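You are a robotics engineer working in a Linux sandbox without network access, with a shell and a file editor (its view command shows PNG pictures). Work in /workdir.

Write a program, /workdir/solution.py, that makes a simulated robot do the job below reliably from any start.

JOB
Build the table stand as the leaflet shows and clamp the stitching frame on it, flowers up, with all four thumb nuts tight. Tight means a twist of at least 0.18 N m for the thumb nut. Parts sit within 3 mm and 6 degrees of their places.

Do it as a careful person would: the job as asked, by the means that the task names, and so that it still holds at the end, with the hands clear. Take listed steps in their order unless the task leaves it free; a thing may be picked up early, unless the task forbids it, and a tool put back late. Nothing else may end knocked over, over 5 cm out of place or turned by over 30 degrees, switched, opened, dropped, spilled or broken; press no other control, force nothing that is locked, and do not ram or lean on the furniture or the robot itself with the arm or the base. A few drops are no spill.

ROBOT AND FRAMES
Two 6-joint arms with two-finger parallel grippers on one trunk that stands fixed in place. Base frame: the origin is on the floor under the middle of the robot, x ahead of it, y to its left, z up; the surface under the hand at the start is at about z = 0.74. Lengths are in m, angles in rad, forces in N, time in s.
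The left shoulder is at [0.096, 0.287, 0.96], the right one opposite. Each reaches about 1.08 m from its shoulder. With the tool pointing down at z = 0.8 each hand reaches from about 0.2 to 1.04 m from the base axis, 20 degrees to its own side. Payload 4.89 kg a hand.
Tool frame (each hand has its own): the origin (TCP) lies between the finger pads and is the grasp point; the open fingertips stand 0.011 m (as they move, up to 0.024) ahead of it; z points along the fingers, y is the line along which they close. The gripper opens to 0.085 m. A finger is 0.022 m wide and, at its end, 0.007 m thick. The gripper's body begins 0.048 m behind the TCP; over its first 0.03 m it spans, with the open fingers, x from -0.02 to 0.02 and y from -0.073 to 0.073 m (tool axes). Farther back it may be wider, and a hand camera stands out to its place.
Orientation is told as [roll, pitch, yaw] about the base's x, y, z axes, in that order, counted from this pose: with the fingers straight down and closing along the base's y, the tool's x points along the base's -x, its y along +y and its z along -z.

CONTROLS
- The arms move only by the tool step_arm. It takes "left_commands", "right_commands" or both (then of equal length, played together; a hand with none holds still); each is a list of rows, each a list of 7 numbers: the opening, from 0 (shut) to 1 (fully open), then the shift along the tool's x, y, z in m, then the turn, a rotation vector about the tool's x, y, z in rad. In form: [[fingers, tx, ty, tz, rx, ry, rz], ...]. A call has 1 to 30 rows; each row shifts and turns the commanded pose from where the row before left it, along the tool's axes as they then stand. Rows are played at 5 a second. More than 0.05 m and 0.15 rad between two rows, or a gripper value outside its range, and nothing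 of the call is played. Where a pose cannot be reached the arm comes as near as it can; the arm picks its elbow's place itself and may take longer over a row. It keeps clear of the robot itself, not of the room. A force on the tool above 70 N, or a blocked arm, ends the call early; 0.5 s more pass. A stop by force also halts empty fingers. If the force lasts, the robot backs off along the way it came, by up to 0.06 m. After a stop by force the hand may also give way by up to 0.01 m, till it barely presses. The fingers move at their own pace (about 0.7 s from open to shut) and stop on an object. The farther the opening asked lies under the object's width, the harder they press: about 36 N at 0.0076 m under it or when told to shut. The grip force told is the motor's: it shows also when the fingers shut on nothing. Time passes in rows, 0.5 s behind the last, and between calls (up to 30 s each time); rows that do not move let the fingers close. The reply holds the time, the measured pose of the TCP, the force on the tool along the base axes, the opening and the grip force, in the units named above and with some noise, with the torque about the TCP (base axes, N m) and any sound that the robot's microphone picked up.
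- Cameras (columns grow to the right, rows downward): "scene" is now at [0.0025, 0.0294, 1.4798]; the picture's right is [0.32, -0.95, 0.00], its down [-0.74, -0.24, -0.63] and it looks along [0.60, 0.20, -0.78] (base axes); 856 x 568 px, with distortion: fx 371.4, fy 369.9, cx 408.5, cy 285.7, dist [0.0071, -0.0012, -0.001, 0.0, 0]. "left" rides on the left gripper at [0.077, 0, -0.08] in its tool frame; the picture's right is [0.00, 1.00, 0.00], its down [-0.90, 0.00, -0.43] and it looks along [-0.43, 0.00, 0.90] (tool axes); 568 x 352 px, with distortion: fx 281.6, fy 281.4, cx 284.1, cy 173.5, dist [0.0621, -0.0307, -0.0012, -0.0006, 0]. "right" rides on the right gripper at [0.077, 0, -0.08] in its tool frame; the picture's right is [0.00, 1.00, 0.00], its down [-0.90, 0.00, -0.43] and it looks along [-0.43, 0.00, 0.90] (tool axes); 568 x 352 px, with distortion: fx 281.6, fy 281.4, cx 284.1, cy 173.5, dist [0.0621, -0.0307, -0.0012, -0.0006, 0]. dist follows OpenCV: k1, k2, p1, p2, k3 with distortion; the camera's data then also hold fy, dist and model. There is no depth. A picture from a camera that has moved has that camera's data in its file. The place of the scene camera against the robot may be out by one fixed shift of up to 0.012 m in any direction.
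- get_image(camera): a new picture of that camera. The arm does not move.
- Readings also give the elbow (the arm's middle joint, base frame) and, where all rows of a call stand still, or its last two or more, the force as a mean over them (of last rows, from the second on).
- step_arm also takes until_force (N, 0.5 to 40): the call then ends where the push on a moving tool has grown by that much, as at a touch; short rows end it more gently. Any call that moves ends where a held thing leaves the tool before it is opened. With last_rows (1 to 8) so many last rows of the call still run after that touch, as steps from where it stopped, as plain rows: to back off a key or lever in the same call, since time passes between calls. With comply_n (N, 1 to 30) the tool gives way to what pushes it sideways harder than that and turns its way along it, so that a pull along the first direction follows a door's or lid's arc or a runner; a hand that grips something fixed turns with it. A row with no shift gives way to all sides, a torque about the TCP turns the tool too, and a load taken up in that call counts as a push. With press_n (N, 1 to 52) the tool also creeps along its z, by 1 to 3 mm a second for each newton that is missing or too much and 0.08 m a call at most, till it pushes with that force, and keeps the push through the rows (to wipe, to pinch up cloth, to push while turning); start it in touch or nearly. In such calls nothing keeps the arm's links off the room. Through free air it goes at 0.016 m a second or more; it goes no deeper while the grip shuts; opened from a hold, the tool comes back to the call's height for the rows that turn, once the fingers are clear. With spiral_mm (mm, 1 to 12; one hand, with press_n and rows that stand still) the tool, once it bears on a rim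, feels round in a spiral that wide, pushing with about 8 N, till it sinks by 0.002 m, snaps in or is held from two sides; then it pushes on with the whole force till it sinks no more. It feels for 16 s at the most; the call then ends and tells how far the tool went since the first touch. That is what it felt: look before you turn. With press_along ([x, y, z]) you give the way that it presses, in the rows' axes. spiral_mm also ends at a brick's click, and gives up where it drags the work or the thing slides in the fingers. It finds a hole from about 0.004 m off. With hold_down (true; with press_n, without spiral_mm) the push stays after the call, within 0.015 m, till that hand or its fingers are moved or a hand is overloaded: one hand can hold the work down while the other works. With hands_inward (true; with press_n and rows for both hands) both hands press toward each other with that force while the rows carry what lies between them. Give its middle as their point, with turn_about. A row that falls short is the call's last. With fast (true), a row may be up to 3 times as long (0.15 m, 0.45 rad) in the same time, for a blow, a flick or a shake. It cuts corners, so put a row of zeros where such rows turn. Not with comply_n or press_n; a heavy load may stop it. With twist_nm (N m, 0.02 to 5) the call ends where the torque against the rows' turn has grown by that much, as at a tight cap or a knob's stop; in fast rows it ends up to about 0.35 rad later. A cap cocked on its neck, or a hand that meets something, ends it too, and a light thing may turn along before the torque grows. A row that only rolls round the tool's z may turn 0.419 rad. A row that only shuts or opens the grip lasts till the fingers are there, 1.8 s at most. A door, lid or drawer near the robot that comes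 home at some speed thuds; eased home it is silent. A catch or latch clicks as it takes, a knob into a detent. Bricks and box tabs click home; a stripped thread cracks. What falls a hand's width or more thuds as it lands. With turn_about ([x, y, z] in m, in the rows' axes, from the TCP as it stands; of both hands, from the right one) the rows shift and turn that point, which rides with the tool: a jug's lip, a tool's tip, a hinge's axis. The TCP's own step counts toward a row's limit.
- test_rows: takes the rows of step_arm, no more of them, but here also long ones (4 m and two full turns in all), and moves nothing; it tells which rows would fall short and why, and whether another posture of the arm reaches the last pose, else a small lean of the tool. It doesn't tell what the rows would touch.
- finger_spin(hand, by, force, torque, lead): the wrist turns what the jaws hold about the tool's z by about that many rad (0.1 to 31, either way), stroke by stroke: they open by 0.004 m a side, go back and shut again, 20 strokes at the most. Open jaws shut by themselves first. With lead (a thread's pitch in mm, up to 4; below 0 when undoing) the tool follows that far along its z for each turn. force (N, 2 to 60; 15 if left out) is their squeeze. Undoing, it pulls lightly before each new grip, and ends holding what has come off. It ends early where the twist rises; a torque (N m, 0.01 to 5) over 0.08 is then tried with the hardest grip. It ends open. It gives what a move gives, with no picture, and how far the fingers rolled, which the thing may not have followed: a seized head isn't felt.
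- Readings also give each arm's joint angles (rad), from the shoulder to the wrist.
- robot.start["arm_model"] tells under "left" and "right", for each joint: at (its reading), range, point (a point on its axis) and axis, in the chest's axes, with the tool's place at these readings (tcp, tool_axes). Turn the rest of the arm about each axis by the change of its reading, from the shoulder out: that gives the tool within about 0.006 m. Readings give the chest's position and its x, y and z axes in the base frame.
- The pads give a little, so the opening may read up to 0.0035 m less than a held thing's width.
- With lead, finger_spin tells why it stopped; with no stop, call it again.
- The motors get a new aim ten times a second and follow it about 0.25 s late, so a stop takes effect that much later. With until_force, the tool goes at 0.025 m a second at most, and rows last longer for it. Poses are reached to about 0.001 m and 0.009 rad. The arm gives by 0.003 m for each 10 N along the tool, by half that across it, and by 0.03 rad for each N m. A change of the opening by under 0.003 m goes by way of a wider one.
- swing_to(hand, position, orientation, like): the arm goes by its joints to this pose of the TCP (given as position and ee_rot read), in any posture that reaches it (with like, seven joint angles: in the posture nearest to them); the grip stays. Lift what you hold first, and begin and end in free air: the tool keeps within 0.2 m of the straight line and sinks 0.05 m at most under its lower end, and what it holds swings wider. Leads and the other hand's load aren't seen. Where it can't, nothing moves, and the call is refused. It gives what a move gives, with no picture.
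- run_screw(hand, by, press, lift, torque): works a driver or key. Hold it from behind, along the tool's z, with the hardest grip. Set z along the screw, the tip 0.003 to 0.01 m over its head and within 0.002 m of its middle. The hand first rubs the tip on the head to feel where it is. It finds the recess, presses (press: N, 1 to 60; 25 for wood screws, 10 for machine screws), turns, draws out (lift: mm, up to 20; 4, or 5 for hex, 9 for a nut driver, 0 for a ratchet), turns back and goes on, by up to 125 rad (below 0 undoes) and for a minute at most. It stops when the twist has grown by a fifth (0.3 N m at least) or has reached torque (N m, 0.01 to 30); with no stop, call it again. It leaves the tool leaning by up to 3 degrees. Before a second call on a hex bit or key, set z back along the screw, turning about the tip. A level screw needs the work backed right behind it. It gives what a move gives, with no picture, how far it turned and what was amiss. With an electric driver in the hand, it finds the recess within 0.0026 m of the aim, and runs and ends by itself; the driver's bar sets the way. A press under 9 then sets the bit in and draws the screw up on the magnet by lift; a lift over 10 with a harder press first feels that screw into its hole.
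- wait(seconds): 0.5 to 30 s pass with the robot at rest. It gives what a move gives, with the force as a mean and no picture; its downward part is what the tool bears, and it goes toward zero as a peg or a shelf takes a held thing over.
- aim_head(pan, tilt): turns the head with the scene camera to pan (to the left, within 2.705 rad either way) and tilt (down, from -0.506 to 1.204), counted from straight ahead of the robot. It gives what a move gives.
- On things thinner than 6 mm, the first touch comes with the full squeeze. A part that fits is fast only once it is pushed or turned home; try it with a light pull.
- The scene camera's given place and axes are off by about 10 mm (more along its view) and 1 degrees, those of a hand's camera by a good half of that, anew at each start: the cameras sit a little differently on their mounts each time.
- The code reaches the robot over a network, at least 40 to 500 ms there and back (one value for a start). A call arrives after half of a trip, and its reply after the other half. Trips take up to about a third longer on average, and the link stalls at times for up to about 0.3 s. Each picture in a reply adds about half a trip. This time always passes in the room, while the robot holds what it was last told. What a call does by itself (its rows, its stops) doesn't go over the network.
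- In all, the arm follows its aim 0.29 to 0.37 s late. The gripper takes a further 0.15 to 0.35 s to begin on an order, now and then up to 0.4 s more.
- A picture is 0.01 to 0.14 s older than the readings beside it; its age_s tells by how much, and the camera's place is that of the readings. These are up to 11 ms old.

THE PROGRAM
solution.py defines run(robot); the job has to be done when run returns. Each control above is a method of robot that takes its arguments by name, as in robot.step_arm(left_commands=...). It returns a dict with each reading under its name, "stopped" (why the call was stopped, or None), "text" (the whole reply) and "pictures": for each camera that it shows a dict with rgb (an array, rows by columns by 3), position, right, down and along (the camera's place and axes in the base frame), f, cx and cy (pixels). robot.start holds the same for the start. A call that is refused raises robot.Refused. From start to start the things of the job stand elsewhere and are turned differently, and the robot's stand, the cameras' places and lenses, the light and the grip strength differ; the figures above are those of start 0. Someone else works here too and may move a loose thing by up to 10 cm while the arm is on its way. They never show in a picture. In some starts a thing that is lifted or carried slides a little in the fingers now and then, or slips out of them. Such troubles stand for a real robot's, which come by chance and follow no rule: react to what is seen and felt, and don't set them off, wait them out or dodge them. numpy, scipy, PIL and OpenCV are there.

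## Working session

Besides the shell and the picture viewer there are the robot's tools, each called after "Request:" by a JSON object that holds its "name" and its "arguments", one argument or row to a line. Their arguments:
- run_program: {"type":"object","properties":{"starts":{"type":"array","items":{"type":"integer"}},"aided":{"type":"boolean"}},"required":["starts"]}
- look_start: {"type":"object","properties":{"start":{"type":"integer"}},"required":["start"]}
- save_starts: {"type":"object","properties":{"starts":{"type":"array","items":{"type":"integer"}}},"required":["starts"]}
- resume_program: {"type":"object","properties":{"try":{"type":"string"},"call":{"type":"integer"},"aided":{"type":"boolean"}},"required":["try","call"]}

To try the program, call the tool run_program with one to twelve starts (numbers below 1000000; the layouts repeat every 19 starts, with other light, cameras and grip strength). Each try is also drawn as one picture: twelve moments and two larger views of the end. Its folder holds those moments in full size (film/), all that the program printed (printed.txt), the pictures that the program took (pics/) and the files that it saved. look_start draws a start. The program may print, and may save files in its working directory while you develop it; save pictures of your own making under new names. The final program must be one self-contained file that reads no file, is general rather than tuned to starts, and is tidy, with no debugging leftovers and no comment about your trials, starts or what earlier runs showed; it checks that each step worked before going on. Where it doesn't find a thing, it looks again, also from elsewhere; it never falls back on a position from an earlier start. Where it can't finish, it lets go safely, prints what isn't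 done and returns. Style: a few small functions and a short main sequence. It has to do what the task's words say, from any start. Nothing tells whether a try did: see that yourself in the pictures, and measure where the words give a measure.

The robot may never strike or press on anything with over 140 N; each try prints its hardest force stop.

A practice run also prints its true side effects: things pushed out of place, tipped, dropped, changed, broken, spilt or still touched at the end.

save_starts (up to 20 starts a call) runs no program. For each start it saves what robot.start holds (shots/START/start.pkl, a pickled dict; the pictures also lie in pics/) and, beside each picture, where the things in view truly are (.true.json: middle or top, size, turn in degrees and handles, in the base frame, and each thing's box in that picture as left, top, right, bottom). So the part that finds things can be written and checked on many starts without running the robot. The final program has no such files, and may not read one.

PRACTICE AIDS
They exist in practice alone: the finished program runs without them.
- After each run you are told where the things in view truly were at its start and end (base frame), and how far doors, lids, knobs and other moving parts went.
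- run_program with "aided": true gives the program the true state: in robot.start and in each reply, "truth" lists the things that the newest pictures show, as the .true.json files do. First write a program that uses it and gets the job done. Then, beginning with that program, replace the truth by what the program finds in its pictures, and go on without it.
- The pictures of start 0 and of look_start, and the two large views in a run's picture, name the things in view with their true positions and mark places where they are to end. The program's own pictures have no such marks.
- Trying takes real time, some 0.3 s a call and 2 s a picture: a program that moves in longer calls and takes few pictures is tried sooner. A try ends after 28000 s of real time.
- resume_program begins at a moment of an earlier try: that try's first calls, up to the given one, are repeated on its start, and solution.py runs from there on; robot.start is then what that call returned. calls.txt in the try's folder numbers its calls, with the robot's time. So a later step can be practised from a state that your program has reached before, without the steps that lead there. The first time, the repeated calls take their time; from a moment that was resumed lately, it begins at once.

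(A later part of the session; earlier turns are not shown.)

```bash
cd /workdir; cat src/a_geometry.py src/a_log.py src/b_shapes.py
```

```text
import collections
import contextlib
import functools
import itertools

import cv2
import numpy as np
from scipy.spatial.transform import Rotation

inv, norm = np.linalg.inv, np.linalg.norm
UP = np.array([0.0, 0.0, 1.0])
TABLE = 0.74


# ---------------------------------------------------------------- poses

def pose(place=(0, 0, 0), turn=(0, 0, 0)):
    """4 x 4 matrix of a place (m) and a rotation vector (rad)."""
    T = np.eye(4)
    T[:3, :3], T[:3, 3] = Rotation.from_rotvec(turn).as_matrix(), place
    return T


def mm(x=0, y=0, z=0, yaw=0):
    """Pose from millimetres and degrees about z."""
    return pose(np.array([x, y, z]) / 1000, UP * np.radians(yaw))


def turn_of(T):
    return Rotation.from_matrix(T[:3, :3]).as_rotvec()


def carry(T, points):
    """Points carried by one pose or by a stack of poses."""
    return points @ np.swapaxes(T[..., :3, :3], -1, -2) + T[..., None, :3, 3]


def shifted(T, by):
    T = T.copy()
    T[..., :3, 3] += by
    return T


def unit(v):
    return v / (norm(v, axis=-1, keepdims=True) + 1e-12)


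def wrap(angle):
    return (angle + np.pi) % (2 * np.pi) - np.pi


def cross(a, b):
    return a[..., [1, 2, 0]] * b[..., [2, 0, 1]] - a[..., [2, 0, 1]] * b[..., [1, 2, 0]]


def level(heading):
    return np.cos(np.subtract.outer(heading, (0, np.pi / 2, 0))) * (1, 1, 0)


def lean_of(T):
    """How far the z axis is from plumb."""
    return np.arccos(np.minimum(abs(T[..., 2, 2]), 1))


def is_close(A, B):
    return norm((A - B)[:3, 3]) < 0.05 and norm(turn_of(inv(A) @ B)) < 0.15


def best(entries):
    """Of tuples that begin with a score, the one with the highest."""
    return max(entries, key=lambda entry: entry[0])


DOWN = pose(turn=(0, np.pi, 0))
import os, pickle, time  # dev
np.set_printoptions(precision=2, suppress=True, linewidth=200)  # dev
LOG, CALLS, STOP_AT, RESUME = [], [0, 0], None, None  # dev
def log(*a, level=1):  # dev
    if LOG: print(*a, file=LOG[0], flush=True)  # dev
def pp(T, n=1): return np.r_[T[:3, 3] * 1000, np.degrees(Rotation.from_matrix(T[:3, :3]).as_euler('xyz'))].round(n).tolist()  # dev
def tail(r): return [l for l in r['text'].split('\n') if not l.startswith(('left_', 'right_', 'chest', 'head', 'time_s'))]  # dev
class Counting:  # dev
    def __init__(s, robot): s.r, s.start, s.Refused = robot, robot.start, robot.Refused  # dev
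    def __getattr__(s, name):  # dev
        def call(**k):  # dev
            r = getattr(s.r, name)(**k); CALLS[0] += 1  # dev
            if r.get('time_s', 0) > DEV.get('cap', 2600): raise RuntimeError('cap')  # dev
            if name != 'get_image' and (odd := [l for l in tail(r) if l.strip() and not l.startswith(('stopped', 'fingers rolled', 'strokes', 'hardest press', 'stops so')) and 'joints allow' not in l and 'went since' not in l]): log('   TEXT', name, odd)  # dev
            return r  # dev
        return call  # dev
def dev_start(robot):  # dev
    DEV.update(DEV.get(int(os.getcwd().split('start')[-1].split('_')[0]) if 'start' in os.getcwd() else -1, {}))  # dev
    LOG.append(open('log.txt', 'w')); os.makedirs('st', exist_ok=True); CALLS.append(time.time())  # dev
    if RESUME: robot.start = {**pickle.load(open(os.path.dirname(RESUME) + '/start.pkl', 'rb')), 'now': robot.start}  # dev
    pickle.dump({k: v for k, v in robot.start.items() if k != 'now'}, open('st/start.pkl', 'wb'))  # dev
    return Counting(robot)  # dev
def dev_save(b, tag):  # dev
    log('==== call', CALLS[0], 'cpu', round(time.process_time()), 'real', round(time.time() - CALLS[2]))  # dev
    pickle.dump(TRACE, open('st/trace.pkl', 'wb'))  # dev
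    pickle.dump(([(t.T, t.on and b.all.index(t.on), t in b.lost, {b.all.index(k): v for k, v in t.seats.items()}) for t in b.all], b.spots, [(a.aim, a.opening, a.parked, a.camera.fix, a.camera.tints) for a in b.arms], CALLS[0]), open('st/%04d.pkl' % CALLS[0], 'wb'))  # dev
def dev_restore(b, path=None):  # dev
    if not (path or RESUME): return False  # dev
    things, b.spots, arms, CALLS[0] = pickle.load(open(path or RESUME, 'rb')); b.lost = []  # dev
    for t, (T, on, lost, *seats) in zip(b.all, things): t.move_to(T); t.seats = {b.all[k]: v for k, v in seats[0].items()} if seats else t.seats; t.on = None if on is None else b.all[on]; b.lost += [t] * lost  # dev
    for a, s in zip(b.arms, arms):  # dev
        a.aim, a.opening, a.parked, a.camera.fix, a.camera.tints = s  # dev
        if 'left_position' in a.robot.start.get('now', {}): a.note(a.robot.start['now'])  # dev
    return True  # dev
TRACE, DEV = [], {}  # dev
def dev_offset(T): return shifted(T, DEV.get('offset', 0) / 1000 * level(np.random.rand() * 7))  # dev
def dev_drop(b, seat):  # dev
    if b.held.kind in DEV.get('drop', {}):  # dev
        f, a = DEV['drop'].pop(b.held.kind), b.arm; end = shifted(b.board.T @ seat @ inv(a.load.T), UP * (PARTS[b.held.kind].depth / 1000 + .06)); move = a.move  # dev
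        def part(*targets):  # dev
            poses = [a.aim]  # dev
            for t in targets: poses += a.between(poses[-1], t, .03)  # dev
            a.play(poses[1:max(2, int(len(poses) * f))])  # dev
        a.move = part; b.go(end); del a.move; log('DROP', b.held.kind, pp(a.tool)); a.grip(min(a.gripped + .012, .085)); a.grip(0); raise Setback('dev drop')  # dev
def dev_fake(b):  # dev
    if b.held.kind in DEV.get('fake', {}): x, y, a = DEV['fake'].pop(b.held.kind); b.shift(b.board, b.board.T @ mm(x, y, 0, a)); log('FAKE')  # dev
def dev_step(arm, rows, tag='', **k):  # dev
    r = arm.robot.step_arm(**{arm.side + '_commands': rows}, **k); yaw = arm.reply[arm.side + '_ee_rot'][2]; arm.note(r)  # dev
    if tag: log('TW', tag, 'dyaw %.3f' % wrap(yaw - r[arm.side + '_ee_rot'][2]), 'M', arm.torque[2], 'F', arm.force, 'g', r[arm.side + '_finger_force'], 'w', arm.width, (r['stopped'] or '')[:50])  # dev
def dev_roll(g, a, n): return [[g / .085, 0, 0, 0, 0, 0, a]] * n  # dev
def dev_twist(arm, T):  # dev
    if not DEV.get('twist'): return  # dev
    arm.move(T @ pose(turn=UP * (arm.posture(T)[1] - 1))); o = arm.opening; dev_step(arm, dev_roll(0, 0, 1))  # dev
    for tw in (.15, .18, .21, .24, .27, .3, .34, .38):  # dev
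        dev_step(arm, dev_roll(0, 0, 5)); m = arm.torque[2]; dev_step(arm, dev_roll(0, .02, 22), 'probe %.2f from %.2f' % (tw, m), twist_nm=tw)  # dev
        if not arm.stopped: break  # dev
    dev_step(arm, dev_roll(o, 0, 1)); arm.take_up()  # dev
def dev_end(b):  # dev
    for place in STEPS[6][1] * DEV.get('retorque', 0): tighten(b, b.mounted('thumb nut', place), place)  # dev
def dev_trace(a, poses, options): TRACE.append((a.side, a.time, np.array(poses), options, a.tool, a.force, a.stopped))  # dev
FITS = []  # dev
def dev_fit(a, b, others): FITS.append((CALLS[1], a.kind, a.T, b, b, [(o.kind, o.T) for o in others])); LOG and pickle.dump(FITS, open('st/fits.pkl', 'wb'))  # dev
def dev_view(view, side):  # dev
    if LOG: CALLS[1] += 1; log('      pic', CALLS[1], 'call', CALLS[0]); pickle.dump(({**view.picture, 'side': side}, view.width), open('st/p%03d.pkl' % CALLS[1], 'wb'))  # dev


# ---------------------------------------------------------------- shapes

def rect(width, depth):
    return np.array([[-1, -1], [1, -1], [1, 1], [-1, 1]]) * (width / 2, depth / 2)


def disc(diameter, sides=20):
    a = np.arange(sides) * 2 * np.pi / sides
    return np.c_[np.cos(a), np.sin(a)] * diameter / 2


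def solid(colour, outline, *rings, at=(0, 0)):
    """A convex outline (mm) drawn through heights, each given as z or as (z, scale)."""
    rings = [ring if isinstance(ring, tuple) else (ring, 1) for ring in rings]
    return colour, np.array([np.c_[outline * s + at, np.full(len(outline), z)] for z, s in rings]) / 1000


def mark(outline, z, at=(0, 0)):
    """The rim of a hole in a top face."""
    return solid(None, outline, z, at=at)[1][0]


class Shape:
    """Convex solids and marks, with points along their edges and inside them."""

    def __init__(self, solids, marks=(), step=0.002, below=np.inf):
        self.solids, self.marks = solids, marks
        self.colours = np.array([colour for colour, _ in solids])
        planes, edges, inner = [], [], []
        for k, (colour, V) in enumerate(solids):
            W = np.roll(V, -1, 1)
            side = unit(np.cross((W - V)[:-1], V[1:] - V[:-1]))
            cap = np.tile(unit(np.cross(V[0, 1] - V[0, 0], V[0, 2] - V[0, 1])), (1, V.shape[1], 1))
            faces = np.concatenate([-cap, side, cap])
            flat = np.concatenate([faces, -(faces * np.concatenate([V[:1], V])).sum(2, keepdims=True)], 2)
            planes.append(np.r_[flat[0, :1], flat[1:-1].reshape(-1, 4), flat[-1, :1]])
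            for edge in ((V, W, faces[:-1], faces[1:]), (V[:-1], V[1:], np.roll(side, 1, 1), side)):
                edge = np.concatenate(edge, 2).reshape(-1, 12)
                edges += [np.c_[edge, np.full(len(edge), k)]] * (colour not in ('flower', 'hole', 'table'))
            ring = V[len(V) // 2:][0, ::max(1, V.shape[1] // 4)]
            inner.append(np.concatenate([ring + (V.mean((0, 1)) - ring) * s for s in (0.3, 0.7)]))
        edges += [np.c_[V, np.roll(V, -1, 0), np.tile([*UP, *UP, -1], (len(V), 1))] for V in marks]
        self.planes, self.first = np.concatenate(planes), np.cumsum([0] + [len(p) for p in planes[:-1]])
        self.inner = np.concatenate(inner)
        self.corners = np.concatenate([V.reshape(-1, 3) for _, V in solids])
        self.middle = (self.corners.min(0) + self.corners.max(0)) / 2
        self.radius = norm(self.corners - self.middle, axis=1).max()
        self.sample(np.concatenate(edges), step, below)

    def sample(self, edges, step, below):
        lengths = norm(edges[:, 3:6] - edges[:, :3], axis=1)
        counts = np.maximum(1, np.round(lengths / np.where(edges[:, 12] < 0, min(step, 0.003), step))).astype(int)
        share = np.concatenate([(np.arange(n) + 0.5) / n for n in counts])[:, None]
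        edges = np.repeat(edges, counts, 0)
        points = edges[:, :3] * (1 - share) + edges[:, 3:6] * share
        own = edges[:, 12:] == np.arange(len(self.solids))
        bare = ((np.where(own, 1, self.gaps(points)).min(1) > 3e-4) | (edges[:, 12] < 0)) & (points[:, 2] < below)
        self.points, edges = points[bare], edges[bare]
        self.tangents, self.faces = unit(edges[:, 3:6] - edges[:, :3]), edges[:, 6:12].reshape(-1, 2, 3)
        self.sharp = (self.faces.prod(1).sum(1) < 0.6) | (edges[:, 12] < 0)
        self.skin = np.r_[self.corners, self.points[::max(1, round(0.006 / step))]]

    def gaps(self, points):
        """How far each point lies outside each solid, at least."""
        return np.maximum.reduceat(points @ self.planes[:, :3].T + self.planes[:, 3], self.first, 1)

    def entries(self, eye, points):
        """The share of the way from the eye to each point at which each solid is met, else inf."""
        slope = (points - eye) @ self.planes[:, :3].T
        share = -(self.planes[:, :3] @ eye + self.planes[:, 3] + 1e-4) / np.where(slope == 0, 1e-12, slope)
        enter = np.maximum.reduceat(np.where(slope < 0, share, 0), self.first, 1)
        leave = np.minimum.reduceat(np.where(slope < 0, 1, np.minimum(share, 1)), self.first, 1)
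        return np.where(enter < leave, enter, np.inf)

    def edges_from(self, eye):
        """Indices of the edge points that show as lines from there."""
        facing = np.einsum('nk,nfk->nf', eye - self.points, self.faces) > 0
        i = np.flatnonzero(np.where(self.sharp, facing.any(1), facing.sum(1) == 1))
        return i[self.entries(eye, self.points[i]).min(1) > 1]

    def colours_from(self, eye):
        """The colour that covers each inner point from there."""
        return self.colours[self.entries(eye, self.inner).argmin(1)]


def joined(members, step=0.006):
    """One shape from (shape, pose) pairs."""
    return Shape([(colour, carry(T, V)) for shape, T in members for colour, V in shape.solids],
                 [carry(T, V) for shape, T in members for V in shape.marks], step)


BOTH = (-1, 1)
POSTS = [(115 * x, 97 * y) for y in BOTH for x in BOTH]
LEG_HOLES = (-99.75, -33.25, 33.25, 99.75)
ROUND = ('pincushion', 'thumb nut')
LEAFLET_STEP = solid('table', rect(419, 12), 0, 0.3, at=(0, -141))
SHAPES = {
    'board': Shape([solid('wood', rect(290, 290), 0, 22)],
                   [mark(rect(16.5, 16.5), 22, at) for at in POSTS] +
                   [mark(rect(10.4, 10.4), 22, (0, 122)), mark(rect(82, 44), 22, (-40, -112)),
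                    mark(disc(10.8, 12), 22, (55, -112))], 0.008),
    'dish': Shape([solid('teal', rect(77, 39), 0, 2.5)] +
                  [solid('teal', rect(77, 2.4), 1.5, 23.8, at=(0, 19.6 * y)) for y in BOTH] +
                  [solid('teal', rect(2.4, 39), 1.5, 23.8, at=(38.4 * x, 0)) for x in BOTH], (), 0.003),
    'pincushion': Shape([solid('wood', disc(9.6, 10), 0, 15), solid('wood', disc(40), 15, 29),
                         solid('red', disc(39.8), 29, 32, (36.3, 0.91), (41.3, 0.72), (43.2, 0.45), (44.3, 0.15))], (), 0.003),
    'leg': Shape([solid('wood', rect(16, 16), 0, 15), solid('wood', rect(23.5, 23.5), 15, 104.6),
                  solid('any', disc(5.9, 12), 104.6, 147)], (), 0.003),
    'side bar': Shape([solid('wood', rect(38.8, 38), 0, 16, at=(0, 95.1 * y)) for y in BOTH] +
                      [solid('wood', rect(31.2, 152.2), 0, 12, at=(-3.8, 0)), solid('wood', rect(7.6, 151.8), 0, 19.4, at=(15.6, 0))],
                      [mark(disc(7.7, 12), 16, (-4.5, 97 * y)) for y in BOTH], 0.004),
    'frame': Shape([solid('wood', rect(259.4, 16), 0, 14, at=(0, 66.9 * y)) for y in BOTH] +
                   [solid('wood', rect(15.6, 117.8), 0, 14, at=(121.9 * x, 0)) for x in BOTH] +
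                   [solid('white', rect(228.2, 117.8), 0, 3), solid('flower', rect(34, 34), 2, 3.5, at=(-76, -18))], (), 0.006),
    'toe clamp': Shape([solid('wood', rect(23.8, 32), 0, 20, at=(0, 7)), solid('wood', rect(23.8, 14), 10.7, 20, at=(0, -16)),
                        solid('hole', rect(4, 4), 19.4, 20.4, at=(0, 11))], [mark(disc(7.6, 12), 20, (0, 11))]),
    'thumb nut': Shape([solid('brass', disc(14, 12), 0, 6), solid('brass', disc(25.8), 6, 14.8, (16, 0.91)),
                        solid('hole', rect(3, 3), 15.4, 16.4)], [mark(disc(6.6, 12), 16)]),
    'chart post': Shape([solid('wood', rect(10, 10), 0, 15), solid('wood', rect(15.6, 15.6), 15, 140),
                         solid('wood', rect(101.8, 14), 140, 157)], [mark(rect(92, 2.8), 157)], 0.004),
    'card': Shape([solid('any', rect(89.8, 2.1), 0, 65)], (), 0.003),
    'leg rack': Shape([solid('wood', rect(255.6, 55.6), 0, 20.3)], [mark(rect(18.2, 18.2), 20.3, (x, 0)) for x in LEG_HOLES], 0.005),
    'post rack': Shape([solid('wood', rect(256, 51.8), 0, 20)], [mark(rect(12, 12), 20, (-65.25, 0))], 0.005),
    'holder': Shape([solid('wood', rect(56, 44), 0, 20)], [mark(disc(11.7, 12), 20)], 0.003),
    'leaflet': Shape([solid('white', rect(419, 186) - (0, 40), 0, (266, (1, 0.01))), LEAFLET_STEP], (), 0.008),
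}
TIPS = {kind: Shape(SHAPES[kind].solids, (), 0.001, z) for kind, z in (('leg', 0.02), ('chart post', 0.02), ('pincushion', 0.014))}
LEAFLET_FOOT = Shape([solid('white', rect(419, 24), 0, 1, at=(0, -121)), LEAFLET_STEP], (), 0.008)
RACKS = [[('leg rack', mm())] + [('leg', mm(x, 0, 5)) for x in LEG_HOLES],
         [('post rack', mm()), ('chart post', mm(-65.25, 0, 5)), ('card', mm(69.75, 0, 8))]]


def fingertip(width):
    """How far the fingertips stand ahead of the TCP, in metres."""
    return np.sqrt(0.0575 ** 2 - (width / 2 - 0.0055) ** 2) - 0.033


@functools.lru_cache(None)
def gripper(width_mm):
    """The fingers, the body and the camera, in the tool frame."""
    tip, half = 1000 * fingertip(width_mm / 1000), width_mm / 2
    slices = [(-160, 76, 30, 38), (-92, 76, 0, 42), (-88, 40, 0, 72), (-68, 40, 0, 72),
              (tip - 51, 30, half, half + 32), (tip - 38, 24, half, half + 18), (tip - 20, 22, half, half + 12),
              (tip, 22, half, half + 8)]
    solids = [solid('any', disc(115, 14), -160, -83), solid('any', rect(40, 70), -88, -48),
              solid('any', rect(36, 32), -108, -76, at=(84, 0)), solid('any', rect(40, 32), -130, -77, at=(55, 0))]
    for y in BOTH:
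        rings = [np.c_[rect(wide, outer - inner) + (0, y * (outer + inner) / 2), np.full(4, z)] / 1000
                 for z, wide, inner, outer in slices[1:]]
        solids += [('any', np.array(pair)) for pair in zip(rings, rings[1:])]
    return Shape(solids, (), 0.012)


class Thing:
    """Something in the room: where it is believed to be, what it rides on, and its seats on other things."""

    def __init__(self, kind, T, shape=None, on=None, seats=None):
        self.kind, self.shape, self.on, self.seats = kind, shape or SHAPES[kind], on, seats or {}
        self.move_to(T)

    def move_to(self, T):
        self.T, self.middle = T, T[:3, :3] @ self.shape.middle + T[:3, 3]
        self.skin = carry(T, self.shape.skin)
        self.low, self.high = self.skin.min(0), self.skin.max(0)

    def own(self, points):
        """Points in the thing's own frame."""
        return (points - self.T[:3, 3]) @ self.T[:3, :3]

    def gaps(self, points):
        return self.shape.gaps(self.own(points)).min(1)

    def hides(self, eye, points):
        rays = unit(points - eye)
        near = norm(np.cross(rays, self.middle - eye), axis=1) < self.shape.radius
        if near.any():
            near[near] = self.shape.entries(self.own(eye), self.own(points[near] - 0.002 * rays[near])).min(1) <= 1
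        return near

    def overlaps(self, other):
        return self.is_near(other, 0) and (other.gaps(carry(self.T, self.shape.inner)) < 0.0015).mean() > 0.15

    def gap_to(self, other, enough=0.03):
        """About how far the two lie apart, up to `enough`; below zero where they overlap."""
        return other.gap_from(self.skin, self.gap_from(other.skin, enough)) if self.is_near(other, enough) else enough

    def is_near(self, other, gap):
        return max(*(self.low - other.high), *(other.low - self.high)) < gap

    def gap_from(self, points, enough):
        points = points[((points > self.low - enough) & (points < self.high + enough)).all(1)]
        return min(self.gaps(points).min(), enough) if len(points) else enough
```

```bash
cd /workdir; cat src/c_vision.py
```

```text
# ---------------------------------------------------------------- seeing

COLOURS = ['clear', 'wood', 'brass', 'white', 'teal', 'red', 'table']
BIT = {colour: 1 << k for k, colour in enumerate(COLOURS)} | {'any': 1, 'hole': 1, 'flower': 32}
MOUNT = pose((0.077, 0, -0.08), (0, np.radians(-25.5), 0)) @ mm(yaw=90)


def tint_of(rgb):
    return np.log((rgb[..., ::2] + 4) / (rgb[..., 1:2] + 4))


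def camera_pose(picture):
    axes = np.array([picture['right'], picture['down'], picture['along']]).T
    return pose(picture['position'], Rotation.from_matrix(axes).as_rotvec())


class Camera:
    """A hand camera: its lens, the correction found for its mount, and the table's tint in it."""

    def __init__(self, picture):
        self.fix, self.tints = np.eye(4), []
        self.K = np.array([[picture['f'], 0, picture['cx']], [0, picture['fy'], picture['cy']], [0, 0, 1]])
        self.size = picture['rgb'].shape[1::-1]
        self.unbend = cv2.initUndistortRectifyMap(self.K, np.array(picture['dist'], float), None, self.K, self.size, cv2.CV_32FC2)[0]
        self.inside = ((self.unbend > 3) & (self.unbend < np.subtract(self.size, 4))).all(2)

    def clear_of_hand(self, width, load):
        pixels = np.stack(np.meshgrid(*(np.arange(1.5, n, 4) for n in self.size), 1), -1)
        mount = MOUNT @ self.fix
        rays = carry(mount, pixels.reshape(-1, 3) @ inv(self.K).T)
        hidden = gripper(round(width * 1000)).entries(mount[:3, 3], rays)[:, 4:].min(1) < 1
        if load:
            hidden |= load.hides(mount[:3, 3], rays)
        hidden = cv2.dilate(hidden.reshape(pixels.shape[:2]).astype(np.uint8), np.ones((3, 3)))
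        return self.inside & (cv2.resize(hidden, self.size, interpolation=cv2.INTER_NEAREST) == 0)

    def learn_tint(self, view):
        """The table is the greenest of the large surfaces."""
        pixels = view.image[::4, ::4].reshape(-1, 3)
        tint = tint_of(pixels[pixels[:, 1] > 60])
        self.tints.append(np.median(tint[tint[:, 0] <= np.percentile(tint[:, 0], 15)], 0))


class View:
    """One picture of a hand camera. The fingers are masked out, and so is the load if it is given."""

    def __init__(self, picture, camera, width, load=None):
        self.camera, self.width, self.load, self.told = camera, width, load, camera_pose(picture)
        self.tool = self.told @ inv(MOUNT)
        self.picture = picture  # dev
        image = cv2.remap(picture['rgb'].astype(np.float32), camera.unbend, None, cv2.INTER_CUBIC, borderMode=cv2.BORDER_REPLICATE)
        self.image = np.maximum(cv2.GaussianBlur(image, (0, 0), 0.6), 0)

    @property
    def T(self):
        return self.told @ self.camera.fix

    def labels(self):
        """One bit a pixel for each of COLOURS."""
        red, blue = np.moveaxis(tint_of(self.image) - np.median(self.camera.tints, 0).astype(np.float32), -1, 0)
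        glare = self.image[..., :2].max(2) > 240
        kinds = [True, (red > 0.13) & (red < 0.85) & (blue < 0.1) | glare, (blue < -0.3) & (red < 0.6) & (red > -0.05) | glare,
                 (red > -0.03) & (red < 0.3) & (blue > 0.02) | glare, red < -0.15, red > 0.65, (abs(red) < 0.1) & (abs(blue) < 0.16)]
        return sum(np.uint8(1 << k) * kind for k, kind in enumerate(kinds)) * self.camera.clear_of_hand(self.width, self.load)

    def project(self, points):
        T = self.T
        local = (points - T[:3, 3]) @ (T[:3, :3] @ self.camera.K.T)
        return (local[:, :2] / np.maximum(local[:, 2:], 1e-3)).astype(np.float32)

    def labels_at(self, points, others=()):
        """The labels where these points show; 0 where they are hidden or outside the picture."""
        if not len(points):
            return np.zeros(0, np.uint8)
        labels = cv2.remap(self.labels, self.project(points)[None], None, cv2.INTER_NEAREST)[0]
        eye = self.T[:3, 3]
        for other in others:
            labels[other.hides(eye, points)] = 0
        return labels

    def in_the_way(self, thing, others):
        """Those of the other things that may hide some of this one."""
        others = [other for other in others if other is not thing]
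        rays = np.array([t.middle - self.T[:3, 3] for t in [thing, *others]])
        size = np.arcsin(np.minimum(np.array([t.shape.radius for t in [thing, *others]]) / norm(rays, axis=1), 1))
        apart = np.arccos(np.clip(unit(rays) @ unit(rays[0]), -1, 1))
        return list(itertools.compress(others, (apart < size + size[0])[1:]))

    def shown(self, thing, others):
        """Indices of the thing's edge points that should show in this picture."""
        i = thing.shape.edges_from(thing.own(self.T[:3, 3]))
        return i[self.labels_at(carry(thing.T, thing.shape.points[i]), self.in_the_way(thing, others)) > 0]

    def match(self, thing, i, reach):
        """For these edge points: place, pixels per metre across the edge, offset and strength of the nearest edge."""
        points, along = carry(thing.T, thing.shape.points[i]), thing.shape.tangents[i] @ thing.T[:3, :3].T
        across = unit(np.cross(points - self.T[:3, 3], along))
        pixels = self.project(points)
        step, run = self.project(points + across * 1e-3) - pixels, unit(self.project(points + along * 1e-3) - pixels)
        normal = run[:, ::-1] * np.float32([1, -1])
        offsets = np.arange(-reach - 1, reach + 1.1, 0.5, dtype=np.float32)
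        line = pixels[:, None] + offsets[:, None] * normal[:, None]
        a, b, c = (cv2.remap(self.image, line + k * run[:, None], None, cv2.INTER_LINEAR, borderMode=cv2.BORDER_REPLICATE)
                   for k in (-1, 0, 1))
        profile = (a + b + c) / 3
        slope = norm(profile[:, 2:] - profile[:, :-2], axis=2)
        before, here, after, offsets = slope[:, :-2], slope[:, 1:-1], slope[:, 2:], offsets[2:-2]
        peak = (here >= after) & (here > before) & (here > norm(a - c, axis=2)[:, 2:-2])
        k = np.arange(len(i)), np.argmax(peak * np.sqrt(here) * np.exp(-(offsets / reach) ** 2), 1)
        offset = offsets[k[1]] + 0.25 * (before[k] - after[k]) / np.minimum(before[k] - 2 * here[k] + after[k], -1e-6)
        scale = 1e3 * (step * normal).sum(1, keepdims=True)
        return points, across * scale, np.where(peak[k], offset, 0), peak[k] * np.clip((here[k] - 2) / 10, 0, 1)

    def colours_agree(self, thing, others):
        """For each inner point of the thing that shows, whether it has its colour; holes have to be dark, flowers count more."""
        points, wanted = carry(thing.T, thing.shape.inner), thing.shape.colours_from(thing.own(self.T[:3, 3]))
        labels = self.labels_at(points, [o for o in self.in_the_way(thing, others) if o.gaps(points).min() > 0])
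        agree, holes = labels & [BIT[colour] for colour in wanted] > 0, wanted == 'hole'
        if holes.any() and not holes.all():
            light = cv2.remap(self.image, self.project(points)[None], None, cv2.INTER_LINEAR)[0].sum(1)
            agree[holes] = light[holes] < 0.85 * np.median(light[~holes])
        return np.repeat(agree, (labels > 0) * np.where(wanted == 'flower', 4, 1))


FLAT = (0.02, 0.02, 0, 0, 0, 0.3)
FREE = (0.02, 0.02, 0.004, 0.1, 0.1, 0.3)


def fit(thing, views, spread=FLAT, others=(), reaches=(6, 4, 3, 2, 2), frame=None, camera=None):
    """Move the thing till its edges lie on those in the pictures; `spread` says how freely along and about
    the axes of `frame`. With a camera, its correction is found too."""
    frame = pose(thing.middle) if frame is None else frame
    spread = np.r_[spread, np.repeat([0.01, 0.02], 3) * (camera is not None)]
    start, fix, x = inv(frame) @ thing.T, camera and camera.fix, np.zeros(12)
    for n, reach in enumerate(reaches):
        if n % 3 == 0:
            shown = [(view, i) for view in views if len(i := view.shown(thing, others))]
        if not shown:
            break
        rows = []
        for view, i in shown:
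            points, across, offset, strength = view.match(thing, i, reach)
            levers = [np.c_[across @ T[:3, :3], np.cross(points - T[:3, 3], across) @ T[:3, :3]] for T in (frame, view.T)]
            rows.append(np.c_[levers[0], -levers[1], offset, strength])
        rows = np.concatenate(rows)
        J, offset, step = rows[:, :12] * spread, rows[:, 12], np.zeros(12)
        for width in (1.0, 0.6, 0.4, 0.3, 0.25):
            weight = rows[:, 13] / (1 + ((offset - J @ step) / (reach * width)) ** 2)
            step = np.linalg.solve(J.T @ (weight[:, None] * J) + np.eye(12), J.T @ (weight * offset) - x)
        x += step
        thing.move_to(frame @ pose(*np.split((x * spread)[:6], 2)) @ start)
        if camera:
            camera.fix = fix @ pose(*np.split((x * spread)[6:], 2))
    return thing


def likeness(thing, views, others=()):
    """From 0 to 1, how well the pictures show the thing there: its edges, weighed by its colours."""
    edges, colours = [], []
    for view in views:
        i = view.shown(thing, others)
        if len(i):
            _, _, offset, strength = view.match(thing, i, 2)
            edges += list(np.minimum(2 * strength, 1) * np.exp(-(offset / 1.5) ** 2))
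            colours += list(view.colours_agree(thing, others))
    return float(sum(edges) / (len(edges) + 6) * (0.2 + 0.8 * (sum(colours) + 0.5) / (len(colours) + 1)))


def best_fit(thing, starts, views, spread, others=(), frame=None, reaches=(10, 6, 4, 3, 2, 2)):
    """The likeness and the pose of the best of the fits from these starting poses."""
    fits = [fit(Thing(thing.kind, T, thing.shape), views, spread, others, reaches, frame) for T in starts]
    return best((likeness(seen, views, others), seen.T) for seen in fits)


def best_views(thing, views, others, count=5):
    """The nearest of the pictures that show much of the thing."""
    points = carry(thing.T, thing.shape.skin[::max(1, len(thing.shape.skin) // 30)]) + 0.002 * UP
    worth = [(view.labels_at(points, view.in_the_way(thing, others)) > 0).mean() / norm(view.T[:3, 3] - thing.middle)
             for view in views]
    return [views[k] for k in np.argsort(worth)[::-1][:count] if worth[k] > 0.25 * max(worth)]


class Mosaic:
    """Pictures laid over each other on level planes, to look for a shape at every place and turn."""
    CELL, WAYS = 0.002, 8

    def __init__(self, views, low, high):
        self.views, self.low, self.planes = views, np.array(low), {}
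        self.size = np.ceil((high - self.low) / self.CELL).astype(int)

    def flatten(self, view, z):
        """The window of cells that a picture shows on a plane, and there its edge directions and labels."""
        T, K = view.T, view.camera.K
        rays = np.c_[rect(*view.camera.size) + K[:2, 2], np.ones(4)] @ (T[:3, :3] @ inv(K)).T
        ends = np.clip(rays[:, :2] / np.maximum(-rays[:, 2:], 1e-3), -1.1, 1.1) * (T[2, 3] - z) + T[:2, 3]
        low, high = np.clip((np.array([ends.min(0), ends.max(0)]) - self.low) / self.CELL, 0, self.size).astype(int)
        if (high - low).min() < 3:
            return np.s_[:0, :0], 0, 0
        cells = np.c_[[0, self.CELL, 0], [self.CELL, 0, 0], [*self.low + low * self.CELL, z] - T[:3, 3]]
        rgb, labels = (cv2.warpPerspective(image, K @ T[:3, :3].T @ cells, (high - low)[::-1], flags=how | cv2.WARP_INVERSE_MAP)
                       for image, how in ((view.image, cv2.INTER_LINEAR), (view.labels, cv2.INTER_NEAREST)))
        gx, gy = (cv2.Sobel(rgb, -1, *d, scale=1 / 8) for d in ((0, 1), (1, 0)))
        xx, yy, xy = (product @ np.ones(3, np.float32) for product in (gx * gx, gy * gy, gx * gy))
        return np.s_[low[0]:high[0], low[1]:high[1]], np.array([xx - yy, 2 * xy]) / (xx + yy + 60) * (labels > 0), labels

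    def plane(self, z):
        """Maps (0 to 255) of edges in each direction and of each colour at this height."""
        if z not in self.planes:
            turns, votes = np.zeros((2, *self.size), np.float32), np.zeros((len(COLOURS), *self.size), np.uint8)
            for view in self.views:
                window, edges, labels = self.flatten(view, z)
                turns[:, *window] += edges
                for k in range(len(COLOURS)):
                    votes[k][window] += (labels >> k) & 1
            share = 255 / (votes[0] + np.float32(0.3))
            ways, blunt = np.arange(self.WAYS, dtype=np.float32) * 2 * np.pi / self.WAYS, 0.3 * np.hypot(*turns)
            edges = [np.maximum(0, turns[0] * np.cos(a) + turns[1] * np.sin(a) - blunt) / 0.7 for a in ways]
            self.planes[z] = {name: (share * m).astype(np.uint8) for name, m in [*enumerate(edges), *zip(COLOURS, votes)]}
        return self.planes[z]

    def bare_spots(self):
        """The middles of the widest bare places of the table."""
        room, spots = cv2.distanceTransform((self.plane(TABLE)['table'] > 80).astype(np.uint8), cv2.DIST_L2, 5) * self.CELL, []
        while room.max() > 0.03:
            peak = np.unravel_index(room.argmax(), room.shape)
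            spots.append(self.low + np.multiply(peak, self.CELL))
            cv2.circle(room, (int(peak[1]), int(peak[0])), 45, 0, -1)
        return spots

    def is_borne(self, thing, others):
        """Whether the thing lies on this table, rather than on the next one, or on one of the others."""
        low, high = np.maximum((np.array([thing.low[:2] - 0.04, thing.high[:2] + 0.04]) - self.low) / self.CELL, 0).astype(int)
        if thing.low[2] < TABLE + 0.012 and (self.plane(TABLE)['table'][low[0]:high[0], low[1]:high[1]] > 80).sum() > 50:
            return True
        return any(other.gap_from(np.array([[*thing.middle[:2], thing.low[2]]]), 0.01) < 0.006 for other in others)

    def guesses(self, shape, rest, others=(), turns=2 * np.pi, slack=0):
        """Poses of the shape, resting as given and clear of the other things, the likeliest first."""
        above = Thing('', rest, shape).own(rest[:3, 3] + (1e-4, 2e-4, 50))
        i = shape.edges_from(above)
        i, colours = i[np.unique(np.linspace(0, len(i) - 1, 90).astype(int))], shape.colours_from(above)
        inner = np.isin(colours, COLOURS)
        points, along = carry(rest, np.r_[shape.points[i], shape.inner[inner]]), shape.tangents[i] @ rest[:3, :3].T
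        heights, reach = np.round(points[:, 2] / 0.006) * 0.006, norm(points[:, :2], axis=1).max()
        stride = 1 + (reach > 0.06)
        cell, best = stride * self.CELL, np.zeros(self.size // stride, np.float32)
        pad, turn = int(reach / cell) + 2, np.zeros_like(best)

        @functools.lru_cache(None)
        def layer(z, name):
            grown = cv2.dilate(self.plane(z)[name], np.ones((2 * (stride + slack) - 1,) * 2))
            return np.pad(grown[::stride, ::stride], pad).astype(np.uint16)

        def mean(cells, heights, names):
            total = np.zeros(best.shape, np.uint16)
            for (x, y), z, name in zip(cells, heights, names):
                total += layer(z, name)[x:x + best.shape[0], y:y + best.shape[1]]
            return total * np.float32(1 / 255 / max(len(names), 1))

        for yaw in np.arange(0, turns, 1.5 * cell / reach):
            cells = np.round(carry(pose(turn=UP * yaw), points)[:, :2] / cell).astype(int) + pad
            ways = np.round((np.arctan2(along[:, 1], along[:, 0]) + yaw + np.pi / 2) * self.WAYS / np.pi).astype(int) % self.WAYS
            score = mean(cells, heights, ways)
            for colour in set(colours[inner]):
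                k = len(i) + np.flatnonzero(colours[inner] == colour)
                score *= 0.1 + np.minimum(1.6 * mean(cells[k], heights[k], [colour] * len(k)), 1)
            turn[score > best] = yaw
            best = np.maximum(best, score)
        peaks = np.argwhere((best == cv2.dilate(best, np.ones((7, 7)))) & (best > 0.03))
        peaks = peaks[np.argsort(-best[*peaks.T])[:300]]
        things = (Thing('', pose((*self.low + peak * cell, 0), UP * turn[*peak]) @ rest, shape) for peak in peaks)
        return (thing.T for thing in things if self.is_borne(thing, others) and not any(thing.overlaps(other) for other in others))

    def search(self, model, outline, rests, others, count, least):
        """Up to `count` things like the model that the pictures show, the likeliest first."""
        spins = [model.kind in ROUND and lean_of(rest) < 0.1 for rest in rests]
        guesses = [self.guesses(outline, rest, others, 1e-3 if spin else 2 * np.pi) for rest, spin in zip(rests, spins)]
        found, kept = [], []
        for rank in range(2 * count + 10):
            for T, spin in zip((next(guess, None) for guess in guesses), spins):
                if T is not None:
                    middle, views = pose(Thing('', T, outline).middle), best_views(Thing('', T, model.shape), self.views, others)
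                    for half_turn in (0, np.pi)[:2 - spin]:
                        thing = Thing(model.kind, middle @ pose(turn=UP * half_turn) @ inv(middle) @ T, model.shape)
                        fit(thing, views, FLAT, others, (4, 3, 2) if outline is model.shape else (12, 8, 6, 4, 3, 2))
                        found.append((likeness(thing, views, others), thing))
            kept = []
            for score, thing in sorted(found, key=lambda pair: -pair[0]):
                if score > least and not any(thing.overlaps(other) for _, other in kept):
                    kept.append((score, thing))
            if rank > count and len(kept) >= count and kept[count - 1][0] > least + 0.12:
                break
        log('  search', model.kind, rank, [(round(s, 2), pp(t.T, 0)) for s, t in kept[:count + 1]])
        return [thing for _, thing in kept[:count]]
```

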